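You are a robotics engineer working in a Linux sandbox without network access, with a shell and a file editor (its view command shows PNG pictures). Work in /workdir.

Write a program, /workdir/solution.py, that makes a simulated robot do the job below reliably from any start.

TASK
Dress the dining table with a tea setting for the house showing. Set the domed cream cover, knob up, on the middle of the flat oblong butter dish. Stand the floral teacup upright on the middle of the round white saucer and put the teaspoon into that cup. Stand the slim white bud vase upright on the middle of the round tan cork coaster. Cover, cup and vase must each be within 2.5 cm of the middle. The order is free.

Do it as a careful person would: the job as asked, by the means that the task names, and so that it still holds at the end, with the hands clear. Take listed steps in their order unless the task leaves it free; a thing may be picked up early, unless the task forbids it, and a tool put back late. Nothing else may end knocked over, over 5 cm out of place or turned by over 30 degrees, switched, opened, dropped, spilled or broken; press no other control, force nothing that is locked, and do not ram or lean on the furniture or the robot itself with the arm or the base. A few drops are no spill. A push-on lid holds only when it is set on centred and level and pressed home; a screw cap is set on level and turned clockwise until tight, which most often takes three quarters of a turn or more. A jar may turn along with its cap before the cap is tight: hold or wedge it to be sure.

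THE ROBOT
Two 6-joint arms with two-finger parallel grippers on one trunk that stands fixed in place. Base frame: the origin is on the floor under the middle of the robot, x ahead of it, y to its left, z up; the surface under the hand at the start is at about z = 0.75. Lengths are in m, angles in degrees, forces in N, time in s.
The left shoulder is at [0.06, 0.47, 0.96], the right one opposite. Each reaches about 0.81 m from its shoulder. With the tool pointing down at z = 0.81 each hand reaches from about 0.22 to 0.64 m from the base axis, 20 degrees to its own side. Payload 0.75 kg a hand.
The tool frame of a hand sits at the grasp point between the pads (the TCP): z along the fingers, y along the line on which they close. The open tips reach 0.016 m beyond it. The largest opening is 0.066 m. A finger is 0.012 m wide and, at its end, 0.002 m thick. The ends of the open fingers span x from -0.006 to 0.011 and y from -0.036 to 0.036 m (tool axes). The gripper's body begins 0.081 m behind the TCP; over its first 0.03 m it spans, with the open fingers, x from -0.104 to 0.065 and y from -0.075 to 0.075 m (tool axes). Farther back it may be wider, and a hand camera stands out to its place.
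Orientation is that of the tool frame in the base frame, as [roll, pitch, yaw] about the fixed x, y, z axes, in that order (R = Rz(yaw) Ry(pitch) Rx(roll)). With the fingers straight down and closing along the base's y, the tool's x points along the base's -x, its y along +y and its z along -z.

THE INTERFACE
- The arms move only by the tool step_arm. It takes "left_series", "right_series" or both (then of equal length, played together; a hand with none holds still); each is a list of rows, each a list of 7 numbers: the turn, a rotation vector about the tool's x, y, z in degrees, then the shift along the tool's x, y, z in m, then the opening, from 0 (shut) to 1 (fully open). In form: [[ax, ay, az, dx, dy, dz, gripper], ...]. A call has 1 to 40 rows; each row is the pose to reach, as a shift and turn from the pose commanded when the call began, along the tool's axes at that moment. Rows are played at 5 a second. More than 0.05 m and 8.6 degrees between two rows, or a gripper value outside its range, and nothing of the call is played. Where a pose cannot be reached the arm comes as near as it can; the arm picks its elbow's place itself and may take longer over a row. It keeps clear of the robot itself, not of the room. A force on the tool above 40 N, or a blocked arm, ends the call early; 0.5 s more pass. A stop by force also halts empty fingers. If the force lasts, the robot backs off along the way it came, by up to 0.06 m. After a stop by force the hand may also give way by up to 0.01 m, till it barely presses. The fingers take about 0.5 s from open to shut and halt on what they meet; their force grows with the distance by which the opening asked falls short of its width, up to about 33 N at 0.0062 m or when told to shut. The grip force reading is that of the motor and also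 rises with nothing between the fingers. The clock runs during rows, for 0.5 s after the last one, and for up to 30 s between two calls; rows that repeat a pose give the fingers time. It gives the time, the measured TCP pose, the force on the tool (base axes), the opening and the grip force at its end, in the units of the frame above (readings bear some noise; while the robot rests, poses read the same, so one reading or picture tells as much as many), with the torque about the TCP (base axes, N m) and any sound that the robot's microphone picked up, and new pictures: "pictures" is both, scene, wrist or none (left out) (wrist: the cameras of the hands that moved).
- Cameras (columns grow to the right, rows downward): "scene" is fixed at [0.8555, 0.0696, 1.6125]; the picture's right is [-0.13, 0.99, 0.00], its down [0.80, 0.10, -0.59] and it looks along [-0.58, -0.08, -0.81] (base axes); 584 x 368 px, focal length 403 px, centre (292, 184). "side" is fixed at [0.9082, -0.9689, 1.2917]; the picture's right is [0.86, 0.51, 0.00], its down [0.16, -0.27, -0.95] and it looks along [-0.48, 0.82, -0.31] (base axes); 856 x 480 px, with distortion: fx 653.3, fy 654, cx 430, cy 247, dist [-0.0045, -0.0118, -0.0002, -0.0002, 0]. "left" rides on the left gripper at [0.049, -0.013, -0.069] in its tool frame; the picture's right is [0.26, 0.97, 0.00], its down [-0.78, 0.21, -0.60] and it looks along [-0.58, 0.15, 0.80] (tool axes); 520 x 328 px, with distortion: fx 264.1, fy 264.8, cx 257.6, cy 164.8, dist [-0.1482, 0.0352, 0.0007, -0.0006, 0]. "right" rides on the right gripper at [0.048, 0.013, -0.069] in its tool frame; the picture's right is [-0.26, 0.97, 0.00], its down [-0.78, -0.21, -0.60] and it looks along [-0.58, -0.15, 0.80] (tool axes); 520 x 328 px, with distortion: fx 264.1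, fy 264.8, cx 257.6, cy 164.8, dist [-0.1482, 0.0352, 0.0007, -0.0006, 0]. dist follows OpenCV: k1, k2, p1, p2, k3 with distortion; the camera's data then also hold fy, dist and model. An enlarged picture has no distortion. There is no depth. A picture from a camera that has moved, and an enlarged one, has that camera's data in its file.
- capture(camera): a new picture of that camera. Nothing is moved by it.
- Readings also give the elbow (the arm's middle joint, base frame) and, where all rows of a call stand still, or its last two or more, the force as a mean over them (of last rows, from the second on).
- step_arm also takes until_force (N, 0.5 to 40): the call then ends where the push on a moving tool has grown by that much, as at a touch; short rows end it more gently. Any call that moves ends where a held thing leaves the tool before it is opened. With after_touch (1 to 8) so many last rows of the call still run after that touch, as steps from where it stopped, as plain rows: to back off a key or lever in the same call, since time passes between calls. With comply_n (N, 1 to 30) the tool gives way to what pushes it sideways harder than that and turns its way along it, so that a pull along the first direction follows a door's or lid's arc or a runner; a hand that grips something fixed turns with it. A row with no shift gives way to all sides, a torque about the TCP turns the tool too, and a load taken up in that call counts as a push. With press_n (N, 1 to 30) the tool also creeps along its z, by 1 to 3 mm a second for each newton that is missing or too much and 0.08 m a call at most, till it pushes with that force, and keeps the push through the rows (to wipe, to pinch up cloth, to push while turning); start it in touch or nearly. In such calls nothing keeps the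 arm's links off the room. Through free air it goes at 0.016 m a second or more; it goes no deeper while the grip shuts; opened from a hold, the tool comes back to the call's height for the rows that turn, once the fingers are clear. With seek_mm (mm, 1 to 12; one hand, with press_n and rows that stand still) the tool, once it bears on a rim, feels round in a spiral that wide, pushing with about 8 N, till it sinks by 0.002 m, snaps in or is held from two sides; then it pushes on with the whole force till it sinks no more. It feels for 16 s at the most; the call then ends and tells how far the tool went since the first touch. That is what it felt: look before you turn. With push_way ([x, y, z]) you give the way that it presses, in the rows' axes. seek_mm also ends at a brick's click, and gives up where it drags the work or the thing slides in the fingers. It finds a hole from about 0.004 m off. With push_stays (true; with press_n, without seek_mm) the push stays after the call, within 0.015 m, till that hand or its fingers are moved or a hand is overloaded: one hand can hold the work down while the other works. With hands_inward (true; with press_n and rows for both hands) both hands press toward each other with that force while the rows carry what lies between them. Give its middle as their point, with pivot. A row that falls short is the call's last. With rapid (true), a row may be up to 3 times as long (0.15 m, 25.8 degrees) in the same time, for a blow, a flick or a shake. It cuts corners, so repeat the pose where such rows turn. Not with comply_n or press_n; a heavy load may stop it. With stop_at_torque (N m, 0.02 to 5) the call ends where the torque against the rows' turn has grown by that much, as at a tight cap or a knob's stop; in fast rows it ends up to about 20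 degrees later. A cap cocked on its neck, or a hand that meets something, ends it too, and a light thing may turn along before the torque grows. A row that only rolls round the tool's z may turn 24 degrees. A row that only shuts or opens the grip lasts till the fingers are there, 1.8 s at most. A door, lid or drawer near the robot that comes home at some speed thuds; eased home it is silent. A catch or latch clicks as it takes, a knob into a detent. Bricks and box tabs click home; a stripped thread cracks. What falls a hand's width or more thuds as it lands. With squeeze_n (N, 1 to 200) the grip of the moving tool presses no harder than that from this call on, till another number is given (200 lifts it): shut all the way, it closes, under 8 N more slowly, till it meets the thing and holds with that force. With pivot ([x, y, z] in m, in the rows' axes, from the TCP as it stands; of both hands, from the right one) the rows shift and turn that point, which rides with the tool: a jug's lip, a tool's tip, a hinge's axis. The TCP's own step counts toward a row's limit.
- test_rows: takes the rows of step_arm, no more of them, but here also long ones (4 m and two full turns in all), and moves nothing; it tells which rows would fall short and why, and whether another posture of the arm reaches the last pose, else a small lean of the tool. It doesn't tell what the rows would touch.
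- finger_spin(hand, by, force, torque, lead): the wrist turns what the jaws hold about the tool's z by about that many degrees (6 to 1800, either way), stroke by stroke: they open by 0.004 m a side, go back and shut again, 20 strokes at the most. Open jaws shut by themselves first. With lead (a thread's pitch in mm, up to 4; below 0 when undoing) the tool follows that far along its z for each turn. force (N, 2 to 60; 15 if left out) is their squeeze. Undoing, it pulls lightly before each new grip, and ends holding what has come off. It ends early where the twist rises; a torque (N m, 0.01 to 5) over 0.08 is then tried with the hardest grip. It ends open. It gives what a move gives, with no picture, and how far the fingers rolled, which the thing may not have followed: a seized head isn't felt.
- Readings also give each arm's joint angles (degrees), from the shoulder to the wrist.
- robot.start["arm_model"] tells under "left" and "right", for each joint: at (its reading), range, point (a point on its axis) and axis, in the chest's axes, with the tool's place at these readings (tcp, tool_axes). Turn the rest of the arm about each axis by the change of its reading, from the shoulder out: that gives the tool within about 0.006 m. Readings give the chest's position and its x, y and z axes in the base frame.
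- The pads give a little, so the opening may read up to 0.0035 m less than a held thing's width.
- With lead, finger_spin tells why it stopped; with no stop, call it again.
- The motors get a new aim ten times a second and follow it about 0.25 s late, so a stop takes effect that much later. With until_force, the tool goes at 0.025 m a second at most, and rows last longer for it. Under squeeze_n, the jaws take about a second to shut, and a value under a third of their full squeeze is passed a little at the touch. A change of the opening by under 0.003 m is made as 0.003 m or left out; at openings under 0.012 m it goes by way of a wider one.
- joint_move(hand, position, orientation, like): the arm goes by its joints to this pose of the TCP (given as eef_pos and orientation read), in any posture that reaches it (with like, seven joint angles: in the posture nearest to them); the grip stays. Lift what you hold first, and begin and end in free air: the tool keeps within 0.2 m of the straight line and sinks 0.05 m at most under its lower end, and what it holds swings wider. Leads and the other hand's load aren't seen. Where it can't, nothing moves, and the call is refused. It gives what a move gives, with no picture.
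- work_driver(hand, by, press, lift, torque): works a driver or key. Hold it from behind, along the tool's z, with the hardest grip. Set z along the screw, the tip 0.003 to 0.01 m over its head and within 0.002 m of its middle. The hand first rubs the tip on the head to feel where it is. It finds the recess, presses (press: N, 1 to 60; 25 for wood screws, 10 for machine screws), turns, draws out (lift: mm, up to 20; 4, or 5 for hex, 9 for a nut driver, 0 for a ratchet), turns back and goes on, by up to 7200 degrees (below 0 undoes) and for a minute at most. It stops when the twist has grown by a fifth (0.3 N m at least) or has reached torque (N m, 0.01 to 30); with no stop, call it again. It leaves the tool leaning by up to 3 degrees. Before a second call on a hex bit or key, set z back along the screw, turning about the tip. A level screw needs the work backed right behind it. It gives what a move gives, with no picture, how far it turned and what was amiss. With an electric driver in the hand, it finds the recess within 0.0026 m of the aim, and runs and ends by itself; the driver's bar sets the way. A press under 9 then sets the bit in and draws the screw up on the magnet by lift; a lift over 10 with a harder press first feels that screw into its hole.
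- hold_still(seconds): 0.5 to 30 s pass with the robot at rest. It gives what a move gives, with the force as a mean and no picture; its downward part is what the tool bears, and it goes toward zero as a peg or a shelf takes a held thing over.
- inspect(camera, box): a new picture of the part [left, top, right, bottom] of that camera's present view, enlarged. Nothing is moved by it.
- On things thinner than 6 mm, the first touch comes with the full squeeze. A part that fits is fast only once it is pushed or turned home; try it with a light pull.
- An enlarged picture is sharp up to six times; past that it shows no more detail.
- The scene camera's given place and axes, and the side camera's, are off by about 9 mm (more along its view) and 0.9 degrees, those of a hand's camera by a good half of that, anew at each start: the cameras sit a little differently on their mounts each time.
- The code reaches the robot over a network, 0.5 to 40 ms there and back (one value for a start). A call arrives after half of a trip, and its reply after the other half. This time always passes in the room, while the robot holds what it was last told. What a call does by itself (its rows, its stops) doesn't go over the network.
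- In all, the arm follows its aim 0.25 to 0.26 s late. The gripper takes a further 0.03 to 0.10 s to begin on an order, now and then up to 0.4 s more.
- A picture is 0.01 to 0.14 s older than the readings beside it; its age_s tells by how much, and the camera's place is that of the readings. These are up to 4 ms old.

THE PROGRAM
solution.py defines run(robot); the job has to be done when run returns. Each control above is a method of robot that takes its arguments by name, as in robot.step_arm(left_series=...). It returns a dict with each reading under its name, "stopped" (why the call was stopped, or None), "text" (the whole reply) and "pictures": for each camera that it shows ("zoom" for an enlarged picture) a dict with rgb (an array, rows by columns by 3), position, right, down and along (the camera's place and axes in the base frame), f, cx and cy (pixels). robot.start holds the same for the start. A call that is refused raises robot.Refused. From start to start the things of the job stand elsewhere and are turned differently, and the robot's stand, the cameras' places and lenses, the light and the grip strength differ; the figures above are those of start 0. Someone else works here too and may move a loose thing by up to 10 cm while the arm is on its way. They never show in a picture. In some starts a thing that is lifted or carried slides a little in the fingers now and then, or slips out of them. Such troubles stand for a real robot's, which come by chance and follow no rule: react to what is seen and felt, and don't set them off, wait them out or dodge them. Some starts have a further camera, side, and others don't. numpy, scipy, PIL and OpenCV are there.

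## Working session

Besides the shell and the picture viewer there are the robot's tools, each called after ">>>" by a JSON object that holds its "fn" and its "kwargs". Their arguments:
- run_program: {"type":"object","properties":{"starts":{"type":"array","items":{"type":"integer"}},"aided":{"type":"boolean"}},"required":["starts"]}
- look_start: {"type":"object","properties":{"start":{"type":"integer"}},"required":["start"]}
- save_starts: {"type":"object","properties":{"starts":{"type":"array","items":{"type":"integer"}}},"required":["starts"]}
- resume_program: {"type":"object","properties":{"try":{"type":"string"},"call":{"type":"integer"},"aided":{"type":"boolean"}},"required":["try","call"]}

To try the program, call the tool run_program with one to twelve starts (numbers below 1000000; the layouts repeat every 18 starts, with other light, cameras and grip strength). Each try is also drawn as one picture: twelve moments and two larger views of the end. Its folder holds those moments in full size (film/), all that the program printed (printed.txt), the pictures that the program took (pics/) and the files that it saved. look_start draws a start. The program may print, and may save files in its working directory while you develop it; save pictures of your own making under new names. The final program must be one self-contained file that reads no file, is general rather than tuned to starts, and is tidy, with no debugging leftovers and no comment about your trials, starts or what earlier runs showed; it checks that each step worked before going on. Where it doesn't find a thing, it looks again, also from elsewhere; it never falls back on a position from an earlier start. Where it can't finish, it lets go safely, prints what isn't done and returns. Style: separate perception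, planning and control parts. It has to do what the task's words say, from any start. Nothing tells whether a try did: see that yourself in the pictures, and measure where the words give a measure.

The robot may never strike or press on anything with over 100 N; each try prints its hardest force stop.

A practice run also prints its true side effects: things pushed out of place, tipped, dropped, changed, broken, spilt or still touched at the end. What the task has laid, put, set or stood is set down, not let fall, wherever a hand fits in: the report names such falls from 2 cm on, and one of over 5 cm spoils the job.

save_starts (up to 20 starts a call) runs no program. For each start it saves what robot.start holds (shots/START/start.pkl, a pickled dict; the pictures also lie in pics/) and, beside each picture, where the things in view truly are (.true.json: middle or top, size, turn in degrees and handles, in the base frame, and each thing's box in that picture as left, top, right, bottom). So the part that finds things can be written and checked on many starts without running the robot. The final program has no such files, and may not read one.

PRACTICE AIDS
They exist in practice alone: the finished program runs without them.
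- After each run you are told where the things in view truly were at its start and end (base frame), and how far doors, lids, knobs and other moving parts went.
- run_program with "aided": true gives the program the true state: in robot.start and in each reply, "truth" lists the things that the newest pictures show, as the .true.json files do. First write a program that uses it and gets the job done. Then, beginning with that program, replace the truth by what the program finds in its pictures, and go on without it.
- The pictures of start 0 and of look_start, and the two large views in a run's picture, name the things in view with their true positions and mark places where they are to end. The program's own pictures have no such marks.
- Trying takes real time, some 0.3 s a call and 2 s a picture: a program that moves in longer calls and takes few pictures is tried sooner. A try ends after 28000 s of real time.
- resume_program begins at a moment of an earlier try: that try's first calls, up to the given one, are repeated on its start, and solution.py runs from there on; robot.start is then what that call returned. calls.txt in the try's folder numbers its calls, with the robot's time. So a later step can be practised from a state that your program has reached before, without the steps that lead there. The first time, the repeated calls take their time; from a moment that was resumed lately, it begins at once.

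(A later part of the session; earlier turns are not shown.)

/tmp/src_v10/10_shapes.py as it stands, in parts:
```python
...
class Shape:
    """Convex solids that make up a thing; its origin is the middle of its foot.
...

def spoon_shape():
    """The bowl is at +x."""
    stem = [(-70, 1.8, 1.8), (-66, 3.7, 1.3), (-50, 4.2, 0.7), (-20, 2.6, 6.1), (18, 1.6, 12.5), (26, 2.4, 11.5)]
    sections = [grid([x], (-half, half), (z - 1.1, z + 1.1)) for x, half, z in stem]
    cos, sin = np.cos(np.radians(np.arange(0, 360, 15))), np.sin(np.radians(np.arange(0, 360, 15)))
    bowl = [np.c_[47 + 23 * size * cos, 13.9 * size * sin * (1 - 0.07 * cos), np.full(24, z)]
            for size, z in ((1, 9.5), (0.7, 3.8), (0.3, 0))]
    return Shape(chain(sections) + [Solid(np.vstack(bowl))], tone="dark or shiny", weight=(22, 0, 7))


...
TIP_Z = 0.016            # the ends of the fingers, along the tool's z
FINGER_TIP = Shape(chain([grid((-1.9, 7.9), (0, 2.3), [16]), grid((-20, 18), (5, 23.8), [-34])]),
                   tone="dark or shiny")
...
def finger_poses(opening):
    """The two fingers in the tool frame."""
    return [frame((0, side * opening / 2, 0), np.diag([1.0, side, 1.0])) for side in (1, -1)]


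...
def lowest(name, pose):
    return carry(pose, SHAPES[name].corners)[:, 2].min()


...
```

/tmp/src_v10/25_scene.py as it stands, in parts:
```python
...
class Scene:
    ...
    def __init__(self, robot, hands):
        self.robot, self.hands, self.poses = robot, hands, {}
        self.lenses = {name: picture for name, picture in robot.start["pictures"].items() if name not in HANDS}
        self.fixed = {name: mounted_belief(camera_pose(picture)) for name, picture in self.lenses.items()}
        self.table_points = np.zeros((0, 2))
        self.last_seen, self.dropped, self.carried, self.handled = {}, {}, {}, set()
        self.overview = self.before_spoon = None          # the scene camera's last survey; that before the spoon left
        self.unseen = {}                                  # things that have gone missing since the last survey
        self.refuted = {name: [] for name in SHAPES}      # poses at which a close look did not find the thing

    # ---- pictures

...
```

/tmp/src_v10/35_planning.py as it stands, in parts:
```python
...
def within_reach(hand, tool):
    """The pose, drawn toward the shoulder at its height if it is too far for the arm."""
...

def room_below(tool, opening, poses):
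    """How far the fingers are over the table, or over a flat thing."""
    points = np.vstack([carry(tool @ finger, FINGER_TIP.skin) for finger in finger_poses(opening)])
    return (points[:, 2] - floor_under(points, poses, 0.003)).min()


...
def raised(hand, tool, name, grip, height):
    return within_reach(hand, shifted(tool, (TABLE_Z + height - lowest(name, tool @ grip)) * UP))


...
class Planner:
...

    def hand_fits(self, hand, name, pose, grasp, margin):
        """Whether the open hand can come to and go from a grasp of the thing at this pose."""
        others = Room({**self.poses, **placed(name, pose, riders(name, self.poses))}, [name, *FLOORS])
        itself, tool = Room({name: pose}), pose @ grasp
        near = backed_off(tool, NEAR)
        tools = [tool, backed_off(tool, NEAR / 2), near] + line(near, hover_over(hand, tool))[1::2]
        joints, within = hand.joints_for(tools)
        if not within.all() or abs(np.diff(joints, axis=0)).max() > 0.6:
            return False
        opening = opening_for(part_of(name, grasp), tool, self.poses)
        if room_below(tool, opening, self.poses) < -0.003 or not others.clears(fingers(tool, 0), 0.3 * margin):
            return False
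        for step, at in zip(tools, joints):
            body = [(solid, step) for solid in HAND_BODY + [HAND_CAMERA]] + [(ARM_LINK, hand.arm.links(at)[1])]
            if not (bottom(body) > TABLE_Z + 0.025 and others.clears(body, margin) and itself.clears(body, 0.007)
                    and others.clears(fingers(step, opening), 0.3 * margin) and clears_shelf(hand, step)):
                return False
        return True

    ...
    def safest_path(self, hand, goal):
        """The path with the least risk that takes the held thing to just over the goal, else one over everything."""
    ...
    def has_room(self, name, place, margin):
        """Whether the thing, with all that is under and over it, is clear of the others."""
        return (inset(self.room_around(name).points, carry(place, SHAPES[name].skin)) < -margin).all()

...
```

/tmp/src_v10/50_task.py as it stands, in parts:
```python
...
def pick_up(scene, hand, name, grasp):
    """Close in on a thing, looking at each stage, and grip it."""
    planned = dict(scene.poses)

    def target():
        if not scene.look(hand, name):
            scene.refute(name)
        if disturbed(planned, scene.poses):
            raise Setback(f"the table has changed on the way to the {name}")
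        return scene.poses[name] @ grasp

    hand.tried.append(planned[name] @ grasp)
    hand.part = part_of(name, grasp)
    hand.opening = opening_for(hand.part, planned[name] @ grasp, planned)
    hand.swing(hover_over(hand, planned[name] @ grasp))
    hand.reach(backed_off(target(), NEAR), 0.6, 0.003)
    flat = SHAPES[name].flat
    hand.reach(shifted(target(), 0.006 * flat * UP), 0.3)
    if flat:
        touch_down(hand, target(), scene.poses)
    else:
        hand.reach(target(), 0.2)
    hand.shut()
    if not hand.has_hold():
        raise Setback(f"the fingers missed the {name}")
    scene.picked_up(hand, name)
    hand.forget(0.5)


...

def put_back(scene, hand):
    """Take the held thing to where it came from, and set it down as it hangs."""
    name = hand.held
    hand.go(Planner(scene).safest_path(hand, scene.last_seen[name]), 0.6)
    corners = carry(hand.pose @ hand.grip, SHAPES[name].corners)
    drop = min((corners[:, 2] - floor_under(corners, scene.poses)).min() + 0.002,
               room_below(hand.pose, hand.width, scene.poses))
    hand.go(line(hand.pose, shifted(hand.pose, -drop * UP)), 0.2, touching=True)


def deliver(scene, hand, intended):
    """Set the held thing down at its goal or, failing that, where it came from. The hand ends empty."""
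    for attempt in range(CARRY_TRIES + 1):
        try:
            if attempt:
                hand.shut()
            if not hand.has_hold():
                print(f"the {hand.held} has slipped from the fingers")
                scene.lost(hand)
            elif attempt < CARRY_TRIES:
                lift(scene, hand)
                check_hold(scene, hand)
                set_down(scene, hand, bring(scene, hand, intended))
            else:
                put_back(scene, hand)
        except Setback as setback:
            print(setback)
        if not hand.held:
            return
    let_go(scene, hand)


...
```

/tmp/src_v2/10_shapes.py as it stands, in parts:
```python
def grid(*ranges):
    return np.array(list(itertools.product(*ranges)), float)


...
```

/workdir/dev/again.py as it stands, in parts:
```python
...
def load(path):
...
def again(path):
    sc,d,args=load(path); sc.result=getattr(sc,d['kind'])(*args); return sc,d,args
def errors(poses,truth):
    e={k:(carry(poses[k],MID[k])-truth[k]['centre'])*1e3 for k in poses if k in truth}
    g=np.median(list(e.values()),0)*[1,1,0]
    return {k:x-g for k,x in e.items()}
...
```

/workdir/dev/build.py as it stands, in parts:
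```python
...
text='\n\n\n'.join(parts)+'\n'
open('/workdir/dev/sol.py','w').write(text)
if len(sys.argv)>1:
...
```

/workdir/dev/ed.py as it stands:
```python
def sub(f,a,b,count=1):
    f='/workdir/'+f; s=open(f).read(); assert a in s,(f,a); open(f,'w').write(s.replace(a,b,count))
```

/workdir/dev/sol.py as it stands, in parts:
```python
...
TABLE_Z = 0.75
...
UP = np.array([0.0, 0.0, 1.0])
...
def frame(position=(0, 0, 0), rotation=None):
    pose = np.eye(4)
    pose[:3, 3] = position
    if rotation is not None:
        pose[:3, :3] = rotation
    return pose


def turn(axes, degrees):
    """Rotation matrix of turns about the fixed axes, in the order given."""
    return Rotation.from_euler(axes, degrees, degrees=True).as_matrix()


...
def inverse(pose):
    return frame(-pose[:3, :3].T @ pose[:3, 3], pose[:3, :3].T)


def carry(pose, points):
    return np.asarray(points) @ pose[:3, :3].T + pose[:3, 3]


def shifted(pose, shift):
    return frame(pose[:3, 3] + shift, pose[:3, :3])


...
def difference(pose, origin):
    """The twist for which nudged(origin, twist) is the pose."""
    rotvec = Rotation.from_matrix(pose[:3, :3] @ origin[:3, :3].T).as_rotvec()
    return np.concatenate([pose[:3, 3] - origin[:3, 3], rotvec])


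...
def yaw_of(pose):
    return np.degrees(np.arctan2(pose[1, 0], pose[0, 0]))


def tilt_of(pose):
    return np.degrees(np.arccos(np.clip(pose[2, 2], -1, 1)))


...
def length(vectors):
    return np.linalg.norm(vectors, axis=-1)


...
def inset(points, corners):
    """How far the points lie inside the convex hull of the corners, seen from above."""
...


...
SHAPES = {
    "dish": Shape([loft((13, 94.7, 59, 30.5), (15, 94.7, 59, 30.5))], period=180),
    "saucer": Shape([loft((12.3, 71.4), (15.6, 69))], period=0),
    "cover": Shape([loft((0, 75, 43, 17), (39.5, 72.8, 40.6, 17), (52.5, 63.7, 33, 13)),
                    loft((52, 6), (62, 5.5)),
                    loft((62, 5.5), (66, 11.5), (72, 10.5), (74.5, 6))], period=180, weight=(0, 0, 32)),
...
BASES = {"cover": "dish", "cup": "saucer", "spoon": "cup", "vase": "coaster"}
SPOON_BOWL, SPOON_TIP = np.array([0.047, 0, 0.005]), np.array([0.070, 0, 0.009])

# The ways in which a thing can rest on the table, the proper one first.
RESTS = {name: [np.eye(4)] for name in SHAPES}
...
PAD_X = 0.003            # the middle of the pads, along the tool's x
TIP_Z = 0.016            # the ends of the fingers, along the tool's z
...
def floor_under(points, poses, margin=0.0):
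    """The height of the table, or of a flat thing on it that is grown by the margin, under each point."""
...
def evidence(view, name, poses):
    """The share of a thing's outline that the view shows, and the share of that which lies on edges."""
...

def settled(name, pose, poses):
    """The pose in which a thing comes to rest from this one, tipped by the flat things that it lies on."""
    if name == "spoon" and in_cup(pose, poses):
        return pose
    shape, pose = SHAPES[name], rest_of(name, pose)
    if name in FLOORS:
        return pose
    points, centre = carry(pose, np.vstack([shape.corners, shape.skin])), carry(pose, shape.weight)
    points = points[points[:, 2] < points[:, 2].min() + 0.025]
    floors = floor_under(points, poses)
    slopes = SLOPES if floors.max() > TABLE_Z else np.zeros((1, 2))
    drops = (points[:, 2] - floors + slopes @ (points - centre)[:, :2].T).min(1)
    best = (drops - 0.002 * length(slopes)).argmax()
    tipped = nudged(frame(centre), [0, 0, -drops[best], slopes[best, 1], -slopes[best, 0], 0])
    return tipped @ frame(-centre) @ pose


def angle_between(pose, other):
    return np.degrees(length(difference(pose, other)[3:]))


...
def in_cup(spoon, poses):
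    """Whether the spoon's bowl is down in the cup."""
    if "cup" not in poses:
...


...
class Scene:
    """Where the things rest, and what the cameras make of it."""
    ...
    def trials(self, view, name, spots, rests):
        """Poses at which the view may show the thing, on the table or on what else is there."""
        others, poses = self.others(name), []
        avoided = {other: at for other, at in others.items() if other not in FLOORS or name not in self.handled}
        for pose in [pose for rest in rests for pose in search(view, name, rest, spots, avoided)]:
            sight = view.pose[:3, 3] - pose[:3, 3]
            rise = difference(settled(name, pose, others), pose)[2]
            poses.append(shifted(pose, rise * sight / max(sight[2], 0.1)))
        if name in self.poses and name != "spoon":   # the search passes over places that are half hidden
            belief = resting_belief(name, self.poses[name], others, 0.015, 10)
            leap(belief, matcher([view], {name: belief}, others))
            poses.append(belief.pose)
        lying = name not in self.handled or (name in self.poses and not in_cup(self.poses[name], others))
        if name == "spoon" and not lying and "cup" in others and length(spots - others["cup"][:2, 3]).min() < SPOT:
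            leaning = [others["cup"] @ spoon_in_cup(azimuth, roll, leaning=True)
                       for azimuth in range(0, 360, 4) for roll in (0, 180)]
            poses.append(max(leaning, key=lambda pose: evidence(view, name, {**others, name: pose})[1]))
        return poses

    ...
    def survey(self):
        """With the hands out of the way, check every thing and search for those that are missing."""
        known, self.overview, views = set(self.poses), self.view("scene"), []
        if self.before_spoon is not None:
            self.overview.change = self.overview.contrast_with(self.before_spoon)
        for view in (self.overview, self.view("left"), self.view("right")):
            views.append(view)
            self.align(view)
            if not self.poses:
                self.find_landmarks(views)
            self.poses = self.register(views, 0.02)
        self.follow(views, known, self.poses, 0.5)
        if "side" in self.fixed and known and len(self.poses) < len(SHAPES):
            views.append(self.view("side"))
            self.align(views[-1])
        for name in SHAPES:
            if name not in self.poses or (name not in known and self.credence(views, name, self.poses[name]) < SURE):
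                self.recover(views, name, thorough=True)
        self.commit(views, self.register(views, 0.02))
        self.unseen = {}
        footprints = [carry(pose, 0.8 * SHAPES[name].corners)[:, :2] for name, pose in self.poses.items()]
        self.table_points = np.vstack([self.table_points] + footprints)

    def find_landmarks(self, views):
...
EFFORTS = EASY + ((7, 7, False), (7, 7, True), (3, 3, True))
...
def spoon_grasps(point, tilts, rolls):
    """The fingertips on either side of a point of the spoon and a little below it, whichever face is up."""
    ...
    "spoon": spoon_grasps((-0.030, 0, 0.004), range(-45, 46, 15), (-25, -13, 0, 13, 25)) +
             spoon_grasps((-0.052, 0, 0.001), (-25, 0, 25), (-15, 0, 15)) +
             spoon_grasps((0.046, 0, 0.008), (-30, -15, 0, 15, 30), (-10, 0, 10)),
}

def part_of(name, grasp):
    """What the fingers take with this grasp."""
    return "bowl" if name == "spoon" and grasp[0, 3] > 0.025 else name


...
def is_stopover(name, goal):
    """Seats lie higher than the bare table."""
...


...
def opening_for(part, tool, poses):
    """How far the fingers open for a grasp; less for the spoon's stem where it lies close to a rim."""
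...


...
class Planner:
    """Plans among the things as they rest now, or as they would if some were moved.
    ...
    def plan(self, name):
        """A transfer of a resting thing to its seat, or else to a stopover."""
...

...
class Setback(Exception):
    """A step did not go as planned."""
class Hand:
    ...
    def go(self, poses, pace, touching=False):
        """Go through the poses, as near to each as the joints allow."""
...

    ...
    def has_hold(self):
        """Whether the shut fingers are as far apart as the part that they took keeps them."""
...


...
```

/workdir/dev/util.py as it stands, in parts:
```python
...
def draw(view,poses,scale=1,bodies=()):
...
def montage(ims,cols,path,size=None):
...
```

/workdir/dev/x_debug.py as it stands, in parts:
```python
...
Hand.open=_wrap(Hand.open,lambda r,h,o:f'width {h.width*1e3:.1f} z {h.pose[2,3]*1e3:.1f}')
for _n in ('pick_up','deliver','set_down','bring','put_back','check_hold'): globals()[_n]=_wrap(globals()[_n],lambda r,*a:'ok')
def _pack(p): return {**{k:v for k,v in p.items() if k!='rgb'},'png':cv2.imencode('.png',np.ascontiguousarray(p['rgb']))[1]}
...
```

```bash
cd /workdir && export OMP_NUM_THREADS=1 && cat > /tmp/e.py <<'EOF'
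import sys; sys.path.insert(0,'/workdir/dev')
from ed import sub
sub('src/10_shapes.py','''SPOON_BOWL, SPOON_TIP = np.array([0.047, 0, 0.005]), np.array([0.070, 0, 0.009])
''','''SPOON_END, SPOON_BOWL, SPOON_TIP = np.array([(-0.070, 0, 0.002), (0.047, 0, 0.005), (0.070, 0, 0.009)])
''')
sub('src/25_scene.py','''def settled(name, pose, poses):
    """The pose in which a thing comes to rest from this one, tipped by the flat things that it lies on."""
    if name == "spoon" and in_cup(pose, poses):
        return pose
    shape, pose''','''def laid_on_top(name, pose, poses):
    """The pose in which a thing comes to rest here from above, tipped by the flat things that it lies on."""
    shape, pose''')
sub('src/25_scene.py','''def angle_between(pose, other):''','''def bowl_height(spoon):
    return carry(spoon, SHAPES["spoon"].solids[-1].corners)[:, 2].min() - TABLE_Z


def lies_low(spoon, poses):
    """Whether the spoon lies on nothing but the table; it may reach a little under a rim."""
    return (bowl_height(spoon) < 0.003 and carry(spoon, SPOON_END)[2] < TABLE_Z + 0.006 and
            floor_under(carry(spoon, SHAPES["spoon"].corners), poses, -0.012).max() == TABLE_Z)


def dipped(spoon, degrees):
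    """The spoon with its bowl on the table and its handle lowered, as over the table's edge."""
    pose = frame(rotation=turn("yz", (-degrees, yaw_of(spoon)))) @ RESTS["spoon"][int(spoon[2, 2] < 0)]
    x, y, _ = carry(spoon, SPOON_BOWL) - carry(pose, SPOON_BOWL)
    return shifted(pose, (x, y, -bowl_height(pose)))


def settled(name, pose, poses):
    """The pose in which a thing comes to rest from this one."""
    if name == "spoon" and in_cup(pose, poses):
        return pose
    if name == "spoon" and lies_low(pose, poses):
        dip = np.degrees(np.arcsin(pose[2, 0]) - np.arcsin(dipped(pose, 0)[2, 0]))
        return dipped(pose, dip if dip > 2.5 else 0)
    return laid_on_top(name, pose, poses)


def angle_between(pose, other):''')
sub('src/25_scene.py','''            rise = difference(settled(name, pose, others), pose)[2]
            poses.append(shifted(pose, rise * sight / max(sight[2], 0.1)))
''','''            rise = difference(laid_on_top(name, pose, others), pose)[2]
            poses.append(laid_on_top(name, shifted(pose, rise * sight / max(sight[2], 0.1)), others))
            if name == "spoon" and name in self.handled and lies_low(pose, others):
                under_rim, near_edge = rise > 0.001, inset(carry(pose, SPOON_END), self.table_points) < -0.02
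                poses += [dipped(pose, degrees) for degrees in [0] * int(under_rim) + [7, 16] * int(near_edge)]
''')
sub('src/25_scene.py','''        footprints = [carry(pose, 0.8 * SHAPES[name].corners)[:, :2] for name, pose in self.poses.items()]
''','''        footprints = [carry(pose, 0.8 * SHAPES[name].corners)[:, :2] for name, pose in self.poses.items()
                      if name not in self.dropped]
''')
sub('src/35_planning.py','''             spoon_grasps((-0.052, 0, 0.001), (-25, 0, 25), (-15, 0, 15)) +
''','''             spoon_grasps((-0.052, 0, 0.001), (-25, 0, 25), (-15, 0, 15)) +
             spoon_grasps((0.014, 0, 0.012), (-30, -15, 0, 15, 30), (-15, 0, 15)) +
''')
sub('src/35_planning.py','grasp[0, 3] > 0.025 else name','grasp[0, 3] > 0.03 else name')
EOF
python3 /tmp/e.py && python3 dev/build.py x_debug && cat > dev/t_edge.py <<'EOF'
from again import *
import sol
_f=Scene.find
def f(self,views,name,spots,*a):
    t=time.process_time(); P,c=_f(self,views,name,spots,*a)
    if name=='spoon': print('     find',len(spots),None if P is None else (np.round(P[:3,3]*1e3),round(yaw_of(P)),round(tilt_of(P))),'%.2f'%c,'%.0fs'%(time.process_time()-t))
    return P,c
if os.environ.get('V'): Scene.find=f
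for p in sys.argv[1:]:
    t=time.process_time(); sc,d,args=load(p)
    if os.environ.get('FRESH'): sc.poses.pop('spoon',None); sc.refuted['spoon']=[]
    sc.table_points=sc.table_points[sc.table_points[:,0]>0.275]
    sc.result=getattr(sc,d['kind'])(*args); T=d['truth']['spoon']
    out=f"{p[-24:]} {d['kind']} true yaw {T['yaw']} tilt {T.get('tilt')} -> "
    if 'spoon' in sc.poses:
        P=sc.poses['spoon']; out+=f"{errors(sc.poses,d['truth'])['spoon']} yaw {yaw_of(P):.0f} tilt {tilt_of(P):.0f} ev {[round(evidence(v,'spoon',sc.poses)[1],2) for v in sc.views]}"
        if d['kind']=='survey' and not in_cup(P,sc.poses):
            for h in sc.hands.values(): h.tried=[]
            for e in EFFORTS:
                r=Planner(sc,*e).plan('spoon')
                if r: out+=f" plan {e} {r[0].side} grasp x {r[1][0,3]*1e3:.0f} tilt {180-tilt_of(P@r[1]):.0f} open {opening_for(part_of('spoon',r[1]),P@r[1],sc.poses)} {'via' if is_stopover('spoon',r[2]) else ''}"; break
            else: out+=' NO PLAN'
    print(out,f'{time.process_time()-t:.0f}s',flush=True)
montage([draw(v,sc.fitted) for v in sc.views],2,'/tmp/again.png')
EOF
cd dev; (V=1 FRESH=1 python3 t_edge.py ../runs/043_start227/state{05,09,17,18}.pkl > /tmp/a.txt 2>&1 &) ; V=1 FRESH=1 python3 t_edge.py ../runs/031_start16/state{35,43}.pkl; sleep 20; cat /tmp/a.txt
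```

```text
     find 4 (array([302., -28., 748.]), 20, 3) 0.57 17s
     find 4 (array([299., -31., 748.]), 18, 3) 0.59 5s
     find 45 (array([293., -31., 745.]), 19, 7) 0.70 51s
/031_start16/state35.pkl survey true yaw 20.0 tilt 10 -> [ 0.6  1.8 -2. ] yaw 19 tilt 9 ev [0.5, 0.74, 0.74, 0.48] plan (7, 7, True) right grasp x 17 tilt 17 open 0.032 via 80s
     find 4 (array([291., -32., 748.]), 21, 5) 0.72 17s
/031_start16/state43.pkl survey true yaw 20.0 tilt 10 -> [ 0.   1.3 -0.1] yaw 20 tilt 6 ev [0.48, 0.91, 0.69, 0.57] plan (7, 7, True) right grasp x 13 tilt 21 open 0.032 via 24s
     find 4 (array([284., -57., 746.]), -8, 7) 0.75 10s
043_start227/state05.pkl survey true yaw -7.0 tilt 19 -> [ 0.3 -0.9  1.1] yaw -8 tilt 7 ev [0.42, 0.79, 0.76] plan (7, 7, True) right grasp x 17 tilt 7 open 0.018 via 17s
     find 4 (array([285., -56., 745.]), -8, 9) 0.74 16s
043_start227/state09.pkl survey true yaw -7.0 tilt 19 -> [ 0.4 -0.  -0.5] yaw -8 tilt 8 ev [0.42, 0.88, 0.81, 0.48] plan (7, 7, True) right grasp x 21 tilt 18 open 0.018 via 24s
     find 4 (array([285., -55., 745.]), -8, 9) 0.73 16s
043_start227/state17.pkl survey true yaw -7.0 tilt 19 -> [ 1.3 -0.7 -0.4] yaw -8 tilt 9 ev [0.43, 0.5, 0.77, 0.49] plan (7, 7, True) right grasp x 17 tilt 9 open 0.018 via 24s
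```

```bash
cd /workdir/dev && export OMP_NUM_THREADS=1 && cat /tmp/a.txt | tail -4; python3 t_edge.py ../runs/043_start227/state{02,03,04,06,07,08}.pkl
```

```text
     find 4 (array([285., -56., 745.]), -8, 9) 0.74 16s
043_start227/state09.pkl survey true yaw -7.0 tilt 19 -> [ 0.4 -0.  -0.5] yaw -8 tilt 8 ev [0.42, 0.88, 0.81, 0.48] plan (7, 7, True) right grasp x 21 tilt 18 open 0.018 via 24s
     find 4 (array([285., -55., 745.]), -8, 9) 0.73 16s
043_start227/state17.pkl survey true yaw -7.0 tilt 19 -> [ 1.3 -0.7 -0.4] yaw -8 tilt 9 ev [0.43, 0.5, 0.77, 0.49] plan (7, 7, True) right grasp x 17 tilt 9 open 0.018 via 24s
043_start227/state02.pkl look true yaw -7.0 tilt 19 -> [2.1 0.  4.8] yaw -9 tilt 0 ev [0.39, 0.96] 6s
043_start227/state03.pkl look true yaw -7.0 tilt 19 -> [-0.9  0.   4.8] yaw -9 tilt 0 ev [0.36, 0.78] 7s
043_start227/state04.pkl look true yaw -7.0 tilt 19 -> [ 0.6 -0.4  4.8] yaw -9 tilt 0 ev [0.41, 0.76] 8s
043_start227/state06.pkl look true yaw -7.0 tilt 19 -> [ 0.  -1.4  4.8] yaw -9 tilt 0 ev [0.45, 0.89] 6s
043_start227/state07.pkl look true yaw -7.0 tilt 19 -> [-1.  -1.4  4.8] yaw -9 tilt 0 ev [0.44, 0.75] 7s
043_start227/state08.pkl look true yaw -7.0 tilt 19 -> [ 0.1 -1.9  4.8] yaw -9 tilt 0 ev [0.51, 0.8] 8s
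```

View /tmp/again.png

```bash
cd /workdir && export OMP_NUM_THREADS=1 && cat > /tmp/e.py <<'EOF'
import sys; sys.path.insert(0,'/workdir/dev')
from ed import sub
sub('src/25_scene.py','''        self.refuted = {name: [] for name in SHAPES}      # poses at which a close look did not find the thing
''','''        self.refuted = {name: [] for name in SHAPES}      # poses at which a close look did not find the thing
        self.misses = []                                  # tool poses at which the fingers shut on nothing
''')
sub('src/50_task.py','''    if not hand.has_hold():
        raise Setback(f"the fingers missed the {name}")
''','''    if not hand.has_hold():
        scene.misses.append(hand.pose)
        raise Setback(f"the fingers missed the {name}")
''')
sub('src/35_planning.py','''    def hand_fits(self, hand, name, pose, grasp, margin):
        """Whether the open hand can come to and go from a grasp of the thing at this pose."""
''','''    def in_vain(self, name, tool):
        """A part of the spoon that was missed twice is not where it seems to be; another part may be."""
        tips = (PAD_X, 0, TIP_Z)
        return name == "spoon" and sum(length(carry(tool, tips) - carry(miss, tips)) < 0.03
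                                       for miss in self.scene.misses) >= 2

    def hand_fits(self, hand, name, pose, grasp, margin):
        """Whether the open hand can come to and go from a grasp of the thing at this pose."""
''')
sub('src/35_planning.py','''        if not within.all() or abs(np.diff(joints, axis=0)).max() > 0.6:
            return False
        opening''','''        if not within.all() or abs(np.diff(joints, axis=0)).max() > 0.6 or self.in_vain(name, tool):
            return False
        opening''')
EOF
python3 /tmp/e.py && python3 dev/build.py x_debug x_resume && cd dev && FRESH=1 python3 t_edge.py ../runs/043_start227/state09.pkl
```

```text
043_start227/state09.pkl survey true yaw -7.0 tilt 19 -> [ 0.4 -0.  -0.5] yaw -8 tilt 8 ev [0.42, 0.88, 0.81, 0.48] plan (7, 7, True) right grasp x 21 tilt 18 open 0.018 via 24s
```

View /tmp/again.png

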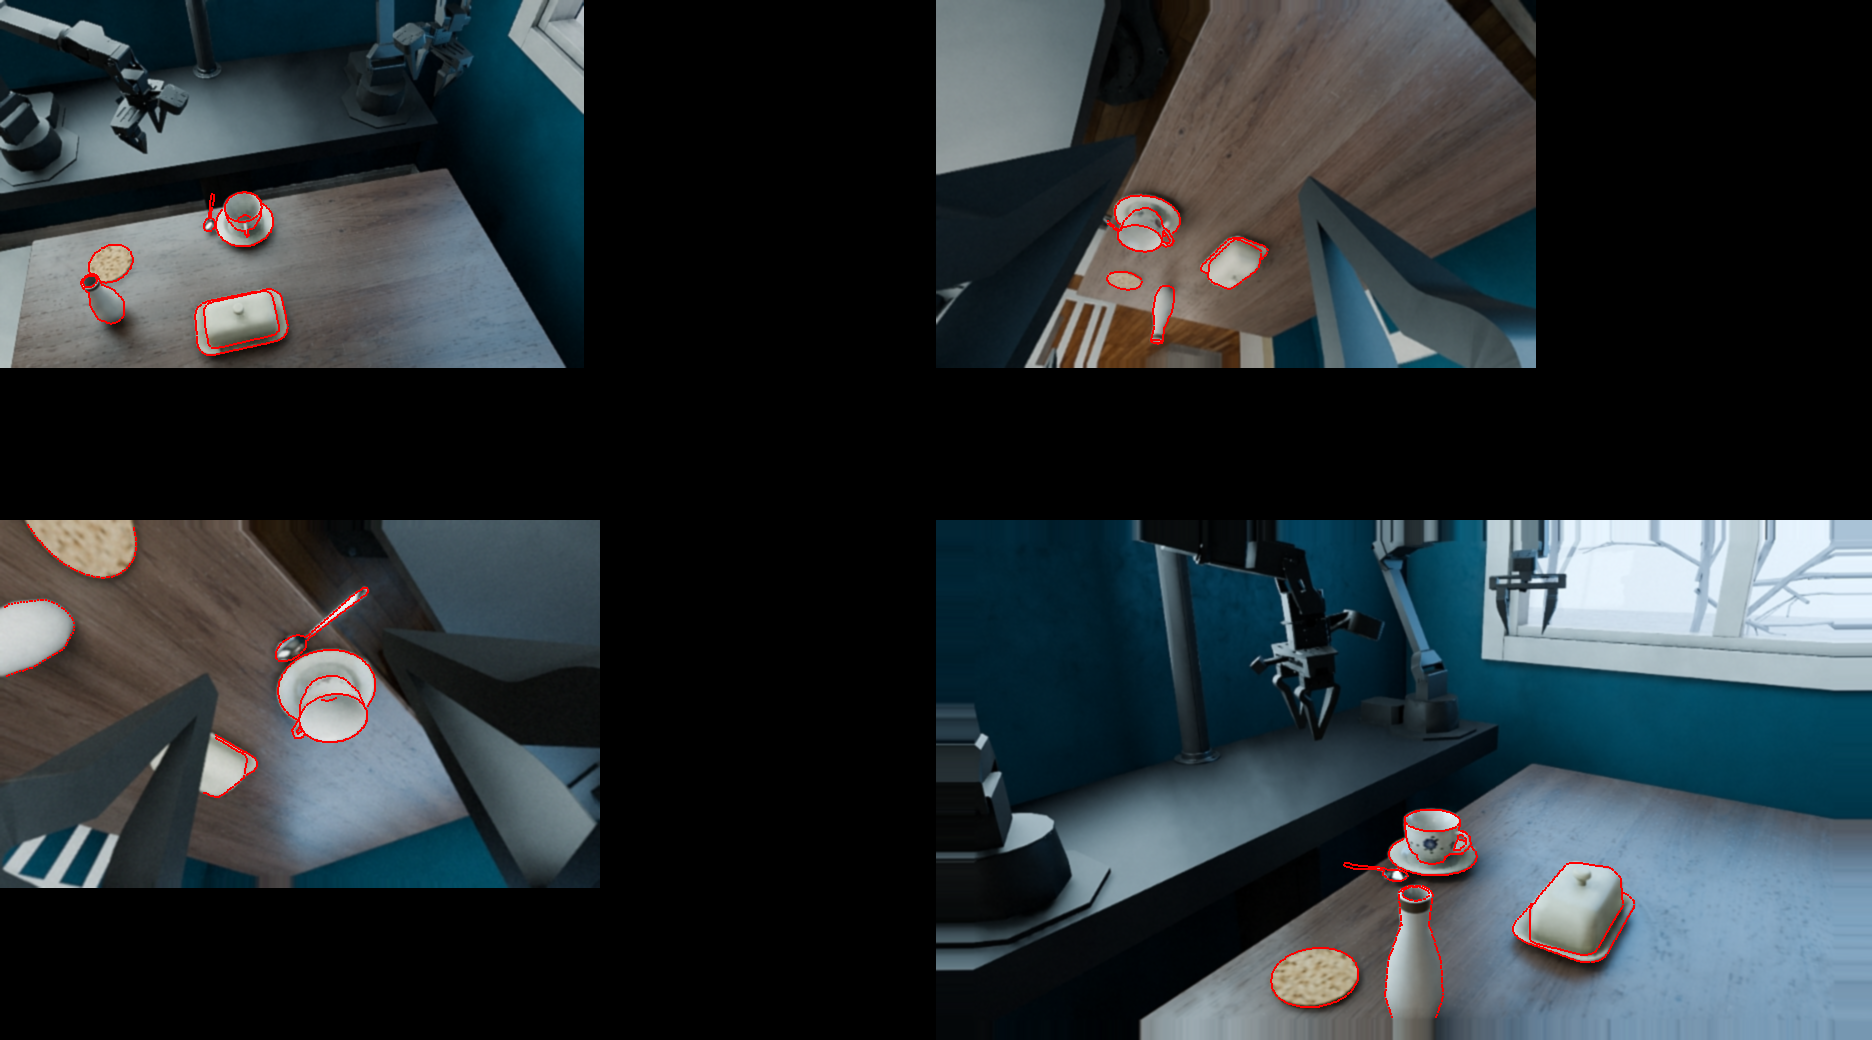

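>>> {"fn": "resume_program", "kwargs": {"try": "040_start227", "call": 104, "aided": true}}

```text
start 227: the program ran to its end; ended at 931 s after 260 calls; force stops 0; side effects: none; picture: runs/044_start227/film.png
truly, at the start (base frame, m): butter dish lid middle [0.562, 0.286, 0.787], turned 90.0 degrees; butter dish top [0.59, -0.02, 0.756], turned 90.0 degrees; floral teacup middle [0.332, 0.23, 0.783], turned 0.0 degrees; saucer top [0.338, 0.027, 0.755], turned 65.0 degrees; teaspoon middle [0.42, -0.1, 0.757], turned 0.0 degrees; bud vase middle [0.508, -0.289, 0.825], turned 77.0 degrees; coaster top [0.379, -0.3, 0.756], turned -12.0 degrees; gold-rimmed saucer middle [0.338, 0.027, 0.759], turned 65.0 degrees; coaster middle [0.379, -0.3, 0.753], turned -12.0 degrees
truly, at the end (base frame, m): butter dish lid middle [0.592, -0.02, 0.794], turned 90.0 degrees; floral teacup middle [0.349, 0.027, 0.788], turned -2.0 degrees; saucer top [0.338, 0.027, 0.755], turned 65.0 degrees; teaspoon middle [0.258, -0.084, 0.73], turned -14.0 degrees; bud vase middle [0.378, -0.3, 0.831], turned 74.0 degrees; coaster top [0.379, -0.3, 0.756], turned -12.0 degrees; coaster middle [0.379, -0.3, 0.753], turned -12.0 degrees
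the right arm did not finish a move: stopped in row 10 (right hand): the held thing left the tool; the commanded pose is now the measured one
the vase has slipped from the fingers
the spoon is not in the fingers as it was
the spoon is not in the fingers as it was
the spoon is not in the fingers as it was
the spoon is not in the fingers as it was
done: set the cover on the butter dish
done: stand the cup on the saucer
NOT done: put the spoon into the cup
done: stand the vase on the coaster
end: cover 2 cup 3 spoon 144 vase 1
looks 23 cpu 590
```

```bash
cd /workdir && grep -v 'reach miss' runs/044_start227/log.txt | cut -c1-190 | grep -n -A70 'plan spoon right' | tail -95
```

```text
86:[76 351s] plan spoon right goal [ 375. -200.  750.] tilt 21 q [  51.   53.  107.  -37.   33. -131.] cpu 3.3
87-[84 378s] find spoon spots 4 -> [297. -56. 747.] 0.64 cpu 6.1
88-[84 378s] LOOK 14 dis:97/97 sau:97/91 cup:76/89 coa:86/93 cov:80/79 spo:47/80 vas:80/95
89-[84 378s]     right corr [-0.3  0.3  0.7  0.1 -0.2 -0. ] w 18.3
90-[84 378s]     err [ 5.1 -1.3 -0. ] cov[-3.2  0.5 -0. ] spo[ 0.6 -0.7 -1.9]t9
91-[91 389s] find spoon spots 4 -> [298. -57. 764.] 0.51 cpu 6.1
92-[91 389s] LOOK 15 dis:97/- sau:97/99 cup:76/87 coa:87/- cov:79/- spo:45/79 vas:79/-
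93-[91 389s]     right corr [ 1.7 -2.  -1.3  0.1  0.1 -0.2] w 18.3
94-[91 389s]     err [ 4.9 -1.7 -0. ] cov[-3.   0.9 -0. ] spo[-1.7 -0.  -3.2]t9
95-[98 405s] LOOK 16 dis:97/- sau:97/99 cup:74/- coa:87/- cov:81/- spo:64/83 vas:77/-
96-[98 405s]     right corr [ 0.3  0.  -0.3 -0.   0.  -0.1] w 18.3
97-[98 405s]     err [ 4.9 -1.5 -0. ] cov[-3.   0.7 -0. ] spo[-3.2  0.  -3.1]t9
98-[103 414s] open width 18.3 z 767.7 cpu 0.0
99-[104 416s] shut width 4.1 z 767.8 tips 1.7 sag [ 0.1  0.5 -0.   1.4  0.2 -0.8] cpu 0.0
100-[104 416s] pick_up ok cpu 16.3
101-[105 418s] MOVED spoon [0.284, -0.052, 0.752] -> [0.281, -0.062, 0.752] yaw -5.0 -5.0 tilt 7
102-[106 421s] MOVED spoon [0.281, -0.062, 0.752] -> [0.278, -0.064, 0.801] yaw -5.0 -10.0 tilt 73
103-[108 421s] SETBACK in check_hold the spoon is not in the fingers as it was
104-[109 424s] shut width 1.4 z 816.9 tips 51.1 sag [ 0.   1.  -0.   1.4  0.3 -0.9] cpu 0.0
105-[111 424s] SETBACK in check_hold the spoon is not in the fingers as it was
106-[112 427s] shut width 1.4 z 817.2 tips 51.4 sag [ 0.   1.  -0.   1.4  0.3 -0.9] cpu 0.0
107-[114 427s] SETBACK in check_hold the spoon is not in the fingers as it was
108-[115 430s] shut width 1.4 z 817.6 tips 51.8 sag [ 0.   1.  -0.   1.4  0.3 -0.9] cpu 0.0
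109-[117 430s] LOOK 17 dis:97/- sau:96/95 cup:78/92 coa:87/- cov:79/- vas:79/- spo:-/51
110-[117 430s]     right corr [ 0.7 -2.1 -1.4  0.9 -1.1  1. ] w 1.4 grip [-1.1 -4.3  1.8] [2.2 4.4 1.5] tilt 14.7
111-[117 430s]     err [ 5.1 -1.2 -0. ] cov[-3.2  0.4 -0. ] spo[-4.6  2.1 -5. ]t72
112-[117 430s] safest_path heights 2 2 2 2 2 2 2 2 2 2 2 2 2 2 2 2 2 2 2 2 2 2 2 2 2 2 2 2 2 2 2 2 2 2 2 2 2 2 2 2 2 2 cpu 1.5
113-[122 451s] LOOK 18 dis:-/- sau:98/- cup:95/- coa:84/93 cov:98/- vas:89/95 spo:50/59
114-[122 451s]     right corr [-3.8  3.9  2.8 -2.   1.4  0.5] w 1.4 grip [ 1.9 10.6 -3.7] [ 7.4 -0.2  1.6] tilt 7.0
115-[122 451s]     err [ 5.4 -1.5 -0. ] cov[-4.7  1.   0.6] spo[11.2  4.4 -2. ]t73
116-[127 458s] SETBACK in check_hold the spoon is not in the fingers as it was
117-[127 458s] SETBACK in bring the spoon is not in the fingers as it was
118-[128 462s] shut width 1.4 z 788.8 tips 23.2 sag [ 0.2  0.3  0.1  1.2 -0.1 -0.8] cpu 0.0
119-[128 462s] safest_path heights 2 2 2 2 2 2 2 2 2 2 2 2 2 2 2 2 2 2 2 2 2 2 2 2 2 2 2 2 2 2 2 2 2 2 2 2 2 2 2 2 2 cpu 1.4
120-[132 483s] put_back ok cpu 1.4
121-[133 484s] open width 32.3 z 791.8 cpu 0.0
122-[133 484s] deliver ok cpu 11.2
123-[142 493s] find spoon spots 4 -> [349. -60. 750.] 0.55 cpu 6.7
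124-[144 493s] find spoon spots 4 -> [353. -55. 750.] 0.56 cpu 13.4
125-[145 493s] find spoon spots 4 -> None 0.00 cpu 4.3
126-[148 493s] find spoon spots 45 -> [353. -56. 750.] 0.56 cpu 46.9
127-[149 493s] find spoon spots 4 -> None 0.00 cpu 4.2
128-[152 493s] find spoon spots 4 -> [248. 131. 744.] 0.58 cpu 5.0
129-[153 493s] find spoon spots 4 -> None 0.00 cpu 3.3
130-[154 493s] find spoon spots 4 -> None 0.00 cpu 3.7
131-[155 493s] find spoon spots 4 -> None 0.00 cpu 3.1
132-[156 493s] find spoon spots 4 -> None 0.00 cpu 3.0
133-[157 493s] find spoon spots 4 -> None 0.00 cpu 3.6
134-[158 493s] find spoon spots 4 -> None 0.00 cpu 3.0
135-[158 493s] LOOK 19 dis:97/97/95/95 sau:98/97/94/94 cup:76/79/74/86 coa:77/77/95/83 cov:80/84/87/89 vas:81/71/85/85
136-[158 493s]     left corr [-1.   0.2  0.3  0.1 -0.1 -0. ] w 65.9
137-[158 493s]     right corr [-0.  -2.3  0.7  1.1  0.3 -1.5] w 65.9
138-[158 493s]     err [ 4.5 -1.2 -0. ] 
139-[166 585s] find spoon spots 4 -> [282. -48. 765.] 0.44 cpu 14.7
140-[167 585s] find spoon spots 4 -> None 0.00 cpu 4.0
141-[168 585s] find spoon spots 45 -> [285. -41. 765.] 0.46 cpu 49.0
142-[170 585s] find spoon spots 4 -> [ 279. -107.  745.] 0.43 cpu 4.2
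143-[173 585s] find spoon spots 4 -> [252. 163. 750.] 0.53 cpu 5.3
144-[174 585s] find spoon spots 4 -> None 0.00 cpu 3.5
145-[175 585s] find spoon spots 4 -> None 0.00 cpu 3.6
146-[177 585s] find spoon spots 4 -> [657. -24. 750.] 0.46 cpu 3.4
147-[178 585s] find spoon spots 4 -> None 0.00 cpu 3.0
148-[179 585s] find spoon spots 4 -> None 0.00 cpu 3.9
149-[180 585s] find spoon spots 4 -> None 0.00 cpu 3.1
150-[180 585s] LOOK 20 dis:97/97/91/95 sau:98/84/92/94 cup:77/88/80/86 coa:78/-/97/82 cov:80/86/60/89 vas:81/-/90/87
151-[180 585s]     left corr [-1.5 -3.5 -3.   0.5  0.5  0.2] w 65.9
152-[180 585s]     right corr [-1.1  1.4 -0.8  0.1 -0.2  0.1] w 65.9
153-[180 585s]     err [ 4.5 -1.3 -0. ] 
154-[189 672s] find spoon spots 4 -> [354. -54. 751.] 0.54 cpu 13.8
155-[191 672s] find spoon spots 4 -> [368. -48. 750.] 0.47 cpu 4.4
156-[195 672s] find spoon spots 45 -> [354. -55. 750.] 0.53 cpu 46.7
```

```bash
cd /workdir && export OMP_NUM_THREADS=1 && grep -v 'reach miss' runs/044_start227/log.txt | cut -c1-170 | grep -v 'corr\|  err ' | head -52; echo; echo widths at shut below 3 mm:; cat runs/*/log.txt | grep -o 'shut width [0-9.]*' | awk '$3<3{print $3}' | sort -n | uniq -c | tr '\n' ';'
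cat > /tmp/e.py <<'EOF'
import sys; sys.path.insert(0,'/workdir/dev')
from ed import sub
sub('src/10_shapes.py','''def spoon_shape():
    """The bowl is at +x."""
    stem = [(-70, 1.8, 1.8), (-66, 3.7, 1.3), (-50, 4.2, 0.7), (-20, 2.6, 6.1), (18, 1.6, 12.5), (26, 2.4, 11.5)]
    sections = [grid([x], (-half, half), (z - 1.1, z + 1.1)) for x, half, z in stem]
''','''# The spoon's stem: x, half the width and z. The bowl is at +x.
STEM = np.array([(-70, 1.8, 1.8), (-66, 3.7, 1.3), (-50, 4.2, 0.7), (-20, 2.6, 6.1), (18, 1.6, 12.5), (26, 2.4, 11.5)])


def spoon_shape():
    sections = [grid([x], (-half, half), (z - 1.1, z + 1.1)) for x, half, z in STEM]
''')
sub('src/10_shapes.py','''FINGER_TIP = Shape(''','''TIPS = np.array([PAD_X, 0, TIP_Z])
FINGER_TIP = Shape(''')
sub('src/35_planning.py','''def room_below(tool, opening, poses):
    """How far the fingers are over the table, or over a flat thing."""
    points = np.vstack([carry(tool @ finger, FINGER_TIP.skin) for finger in finger_poses(opening)])
    return (points[:, 2] - floor_under(points, poses, 0.003)).min()
''','''def past_edge(points, spoon):
    """Which points are past the table's edge: those in a wedge around the part of the spoon that dips over it."""
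    x, y, _ = carry(inverse(spoon), points).T
    apex = x + abs(y)
    stem = carry(spoon, np.c_[apex, np.zeros(len(x)), np.interp(1000 * apex, STEM[:, 0], STEM[:, 2]) / 1000])
    return (stem[:, 2] < TABLE_Z - 0.001) & (carry(spoon, SPOON_END)[2] < TABLE_Z - 0.003)


def room_below(tool, opening, poses):
    """How far the fingers are over the table, or over a flat thing."""
    points = np.vstack([carry(tool @ finger, FINGER_TIP.skin) for finger in finger_poses(opening)])
    floors = floor_under(points, poses, 0.003)
    if "spoon" in poses:
        floors -= 0.04 * past_edge(points, poses["spoon"])
    return (points[:, 2] - floors).min()
''')
sub('src/35_planning.py','''    return within_reach(hand, shifted(tool, (TABLE_Z + height - lowest(name, tool @ grip)) * UP))
''','''    low = min(lowest(name, tool @ grip), carry(tool, TIPS)[2] + 0.004)
    return within_reach(hand, shifted(tool, (TABLE_Z + height - low) * UP))
''')
sub('src/35_planning.py','''        tips = (PAD_X, 0, TIP_Z)
        return name == "spoon" and sum(length(carry(tool, tips) - carry(miss, tips)) < 0.03
''','''        return name == "spoon" and sum(length(carry(tool, TIPS) - carry(miss, TIPS)) < 0.03
''')
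sub('src/50_task.py','''def put_back(scene, hand):
    """Take the held thing to where it came from, and set it down as it hangs."""
    name = hand.held
    hand.go(Planner(scene).safest_path(hand, scene.last_seen[name]), 0.6)
''','''def put_away(scene, hand, intended):
    """Take the held thing to its stopover, or else to where it came from, and set it down as it hangs."""
    name, planner = hand.held, Planner(scene)
    stopover = is_stopover(name, intended) and planner.has_room(name, intended, 0.005)
    hand.go(planner.safest_path(hand, intended if stopover else scene.last_seen[name]), 0.6)
''')
sub('src/50_task.py','put_back(scene, hand)\n','put_away(scene, hand, intended)\n')
sub('src/50_task.py','failing that, where it came from. The hand','failing that, on the table. The hand')
sub('dev/x_debug.py',"'put_back'","'put_away'")
EOF
python3 /tmp/e.py && python3 dev/build.py x_debug x_resume && cd dev && (FRESH=1 python3 t_edge.py ../runs/043_start227/state{05,09,17}.pkl; FRESH=1 python3 t_edge.py ../runs/031_start16/state43.pkl)
```

```text
[0 194s] STOPPED stopped in row 15 (right hand): the held thing left the tool; the commanded pose is now the measured one | time: 194.1 left_eef_pos: [0.2925, 0.4526, 1.0
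[1 196s] open width 30.0 z 862.0 cpu 0.0
[7 209s] find dish spots 45 -> [590. -27. 750.] 0.86 cpu 1.6
[7 209s] find saucer spots 45 -> [333.  19. 750.] 0.78 cpu 0.3
[7 209s] find cover spots 45 -> [582. -26. 758.] 0.75 cpu 1.7
[7 209s] find vase spots 45 -> [ 508. -301.  750.] 0.79 cpu 0.4
[8 209s] find cup spots 45 -> [328.  20. 756.] 0.78 cpu 2.6
[8 209s] find coaster spots 45 -> [ 374. -314.  750.] 0.89 cpu 0.4
[8 209s] find cover spots 45 -> [587. -27. 758.] 0.78 cpu 1.8
[9 209s] find spoon spots 4 -> [289. -56. 746.] 0.76 cpu 9.9
[9 209s] LOOK 1 dis:97/97/99 sau:97/98/89 vas:78/73/98 cup:75/82/89 coa:83/84/98 cov:80/88/84 spo:44/-/69
[9 209s] plan spoon none cpu 0.2
[9 209s] plan spoon none cpu 0.2
[9 209s] plan spoon none cpu 0.3
[9 209s] plan vase right goal [ 383. -302.  756.] tilt 0 q [27. 68. 99.  1. 60. -4.] cpu 0.1
[13 240s] LOOK 2 dis:97/- sau:98/- vas:79/98 cup:76/- coa:84/- cov:79/- spo:47/-
[16 243s] LOOK 3 dis:97/- sau:98/- vas:76/98 cup:76/- coa:84/- cov:79/- spo:49/-
[23 252s] LOOK 4 dis:97/- sau:98/- vas:72/95 cup:76/- coa:89/- cov:80/- spo:47/-
[29 262s] shut width 28.1 z 883.1 tips 117.1 sag [ 0.2  0.4 -0.3 -0.7  0.   0.1] cpu 0.0
[29 262s] pick_up ok cpu 3.3
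[30 265s] MOVED vase [0.508, -0.289, 0.825] -> [0.509, -0.293, 0.825] yaw 77.0 78.0 tilt 0
[30 265s] STOPPED stopped in row 10 (right hand): the held thing left the tool; the commanded pose is now the measured one | time: 265.2 left_eef_pos: [0.2926, 0.4525, 1.
[30 265s] GAPS [[0.8, 0.8, 2.4], [-0.2, -0.3, 1.8], [-0.0, -1.0, 1.5], [0.1, 0.2, -1.9], [0.2, -0.8, -1.8]] q [21.8 49.3 63.2  0.6 77.4 -6.6] sag [0.  0.8 0.  0.  0.  0. 
[30 265s] SETBACK in reach the right arm did not finish a move: stopped in row 10 (right hand): the held thing left the tool; the commanded pose is now the measured one
[31 267s] shut width 0.0 z 919.7 tips 153.7 sag [0.  0.8 0.  0.  0.  0. ] cpu 0.0
[31 267s] deliver ok cpu 0.0
[32 269s] open width 30.0 z 919.8 cpu 0.0
[39 280s] find spoon spots 4 -> [290. -55. 745.] 0.75 cpu 8.7
[40 280s] find vase spots 4 -> [ 514. -295.  750.] 0.79 cpu 3.3
[40 280s] LOOK 5 dis:96/97/98/96 sau:96/98/90/91 cup:75/80/86/86 coa:81/86/97/70 cov:80/89/82/88 spo:48/-/68/72 vas:80/76/97/81
[40 280s] plan spoon none cpu 0.2
[40 280s] plan spoon none cpu 0.3
[40 280s] plan spoon none cpu 0.3
[40 280s] plan vase right goal [ 383. -301.  756.] tilt 0 q [27. 68. 99.  1. 60. 26.] cpu 0.0
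[44 306s] LOOK 6 dis:97/97 sau:96/- cup:76/- coa:83/- cov:84/88 spo:47/- vas:81/97
[47 308s] LOOK 7 dis:97/97 sau:96/- cup:77/- coa:83/- cov:84/89 spo:47/- vas:81/98
[51 314s] LOOK 8 dis:97/- sau:96/- cup:76/- coa:87/- cov:83/- spo:47/- vas:75/96
[52 317s] shut width 27.9 z 881.1 tips 115.0 sag [-0.  -0.2  0.1  0.1  0.  -0.1] cpu 0.0
[52 317s] pick_up ok cpu 3.8
[53 320s] MOVED vase [0.509, -0.293, 0.825] -> [0.505, -0.294, 0.852] yaw 78.0 78.0 tilt 1
[54 321s] MOVED vase [0.505, -0.294, 0.852] -> [0.51, -0.292, 0.864] yaw 78.0 78.0 tilt 0
[56 321s] LOOK 9 dis:97/98 sau:96/- cup:76/- coa:84/- cov:82/87 spo:47/- vas:87/96
[56 321s] safest_path heights 4 4 4 4 4 4 4 4 4 4 4 cpu 0.4
[59 328s] LOOK 10 dis:-/- sau:-/- cup:-/- coa:86/97 cov:-/- spo:-/- vas:93/92
[63 332s] LOOK 11 dis:-/- sau:-/- cup:-/- coa:87/98 cov:-/- spo:-/- vas:95/94
[63 332s] bring ok cpu 2.1
[67 339s] open width 65.9 z 885.7 cpu 0.0
[69 339s] LOOK 12 dis:-/- sau:-/- cup:-/- coa:89/99 cov:-/- spo:-/- vas:91/94
[69 339s] set_down ok cpu 0.9
[69 339s] deliver ok cpu 4.2
[76 351s] find spoon spots 4 -> [291. -56. 745.] 0.78 cpu 9.2
[76 351s] LOOK 13 dis:97/98/98 sau:97/98/87 cup:74/79/84 coa:87/80/97 cov:80/85/81 spo:46/-/71 vas:83/66/96

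widths at shut below 3 mm:
     42 0.0;      1 0.3;      1 1.1;      4 1.4;      3 1.5;      1 1.9;      1 2.0;      5 2.1;     16 2.2;      6 2.3;      9 2.4;      9 2.5;     12 2.6;     10 2.7;      3 2.8;     10 2.9;043_start227/state05.pkl survey true yaw -7.0 tilt 19 -> [ 0.3 -0.9  1.1] yaw -8 tilt 7 ev [0.42, 0.79, 0.76] plan (7, 7, True) right grasp x 17 tilt 7 open 0.018 via 18s
043_start227/state09.pkl survey true yaw -7.0 tilt 19 -> [ 0.4 -0.  -0.5] yaw -8 tilt 8 ev [0.42, 0.88, 0.81, 0.48] plan (7, 7, True) right grasp x 21 tilt 18 open 0.018 via 24s
043_start227/state17.pkl survey true yaw -7.0 tilt 19 -> [ 1.3 -0.7 -0.4] yaw -8 tilt 9 ev [0.43, 0.5, 0.77, 0.49] plan (7, 7, True) right grasp x 17 tilt 9 open 0.018 via 24s
/031_start16/state43.pkl survey true yaw 20.0 tilt 10 -> [ 0.   1.3 -0.1] yaw 20 tilt 6 ev [0.48, 0.91, 0.69, 0.57] plan (7, 7, True) right grasp x 13 tilt 21 open 0.032 via 24s
```

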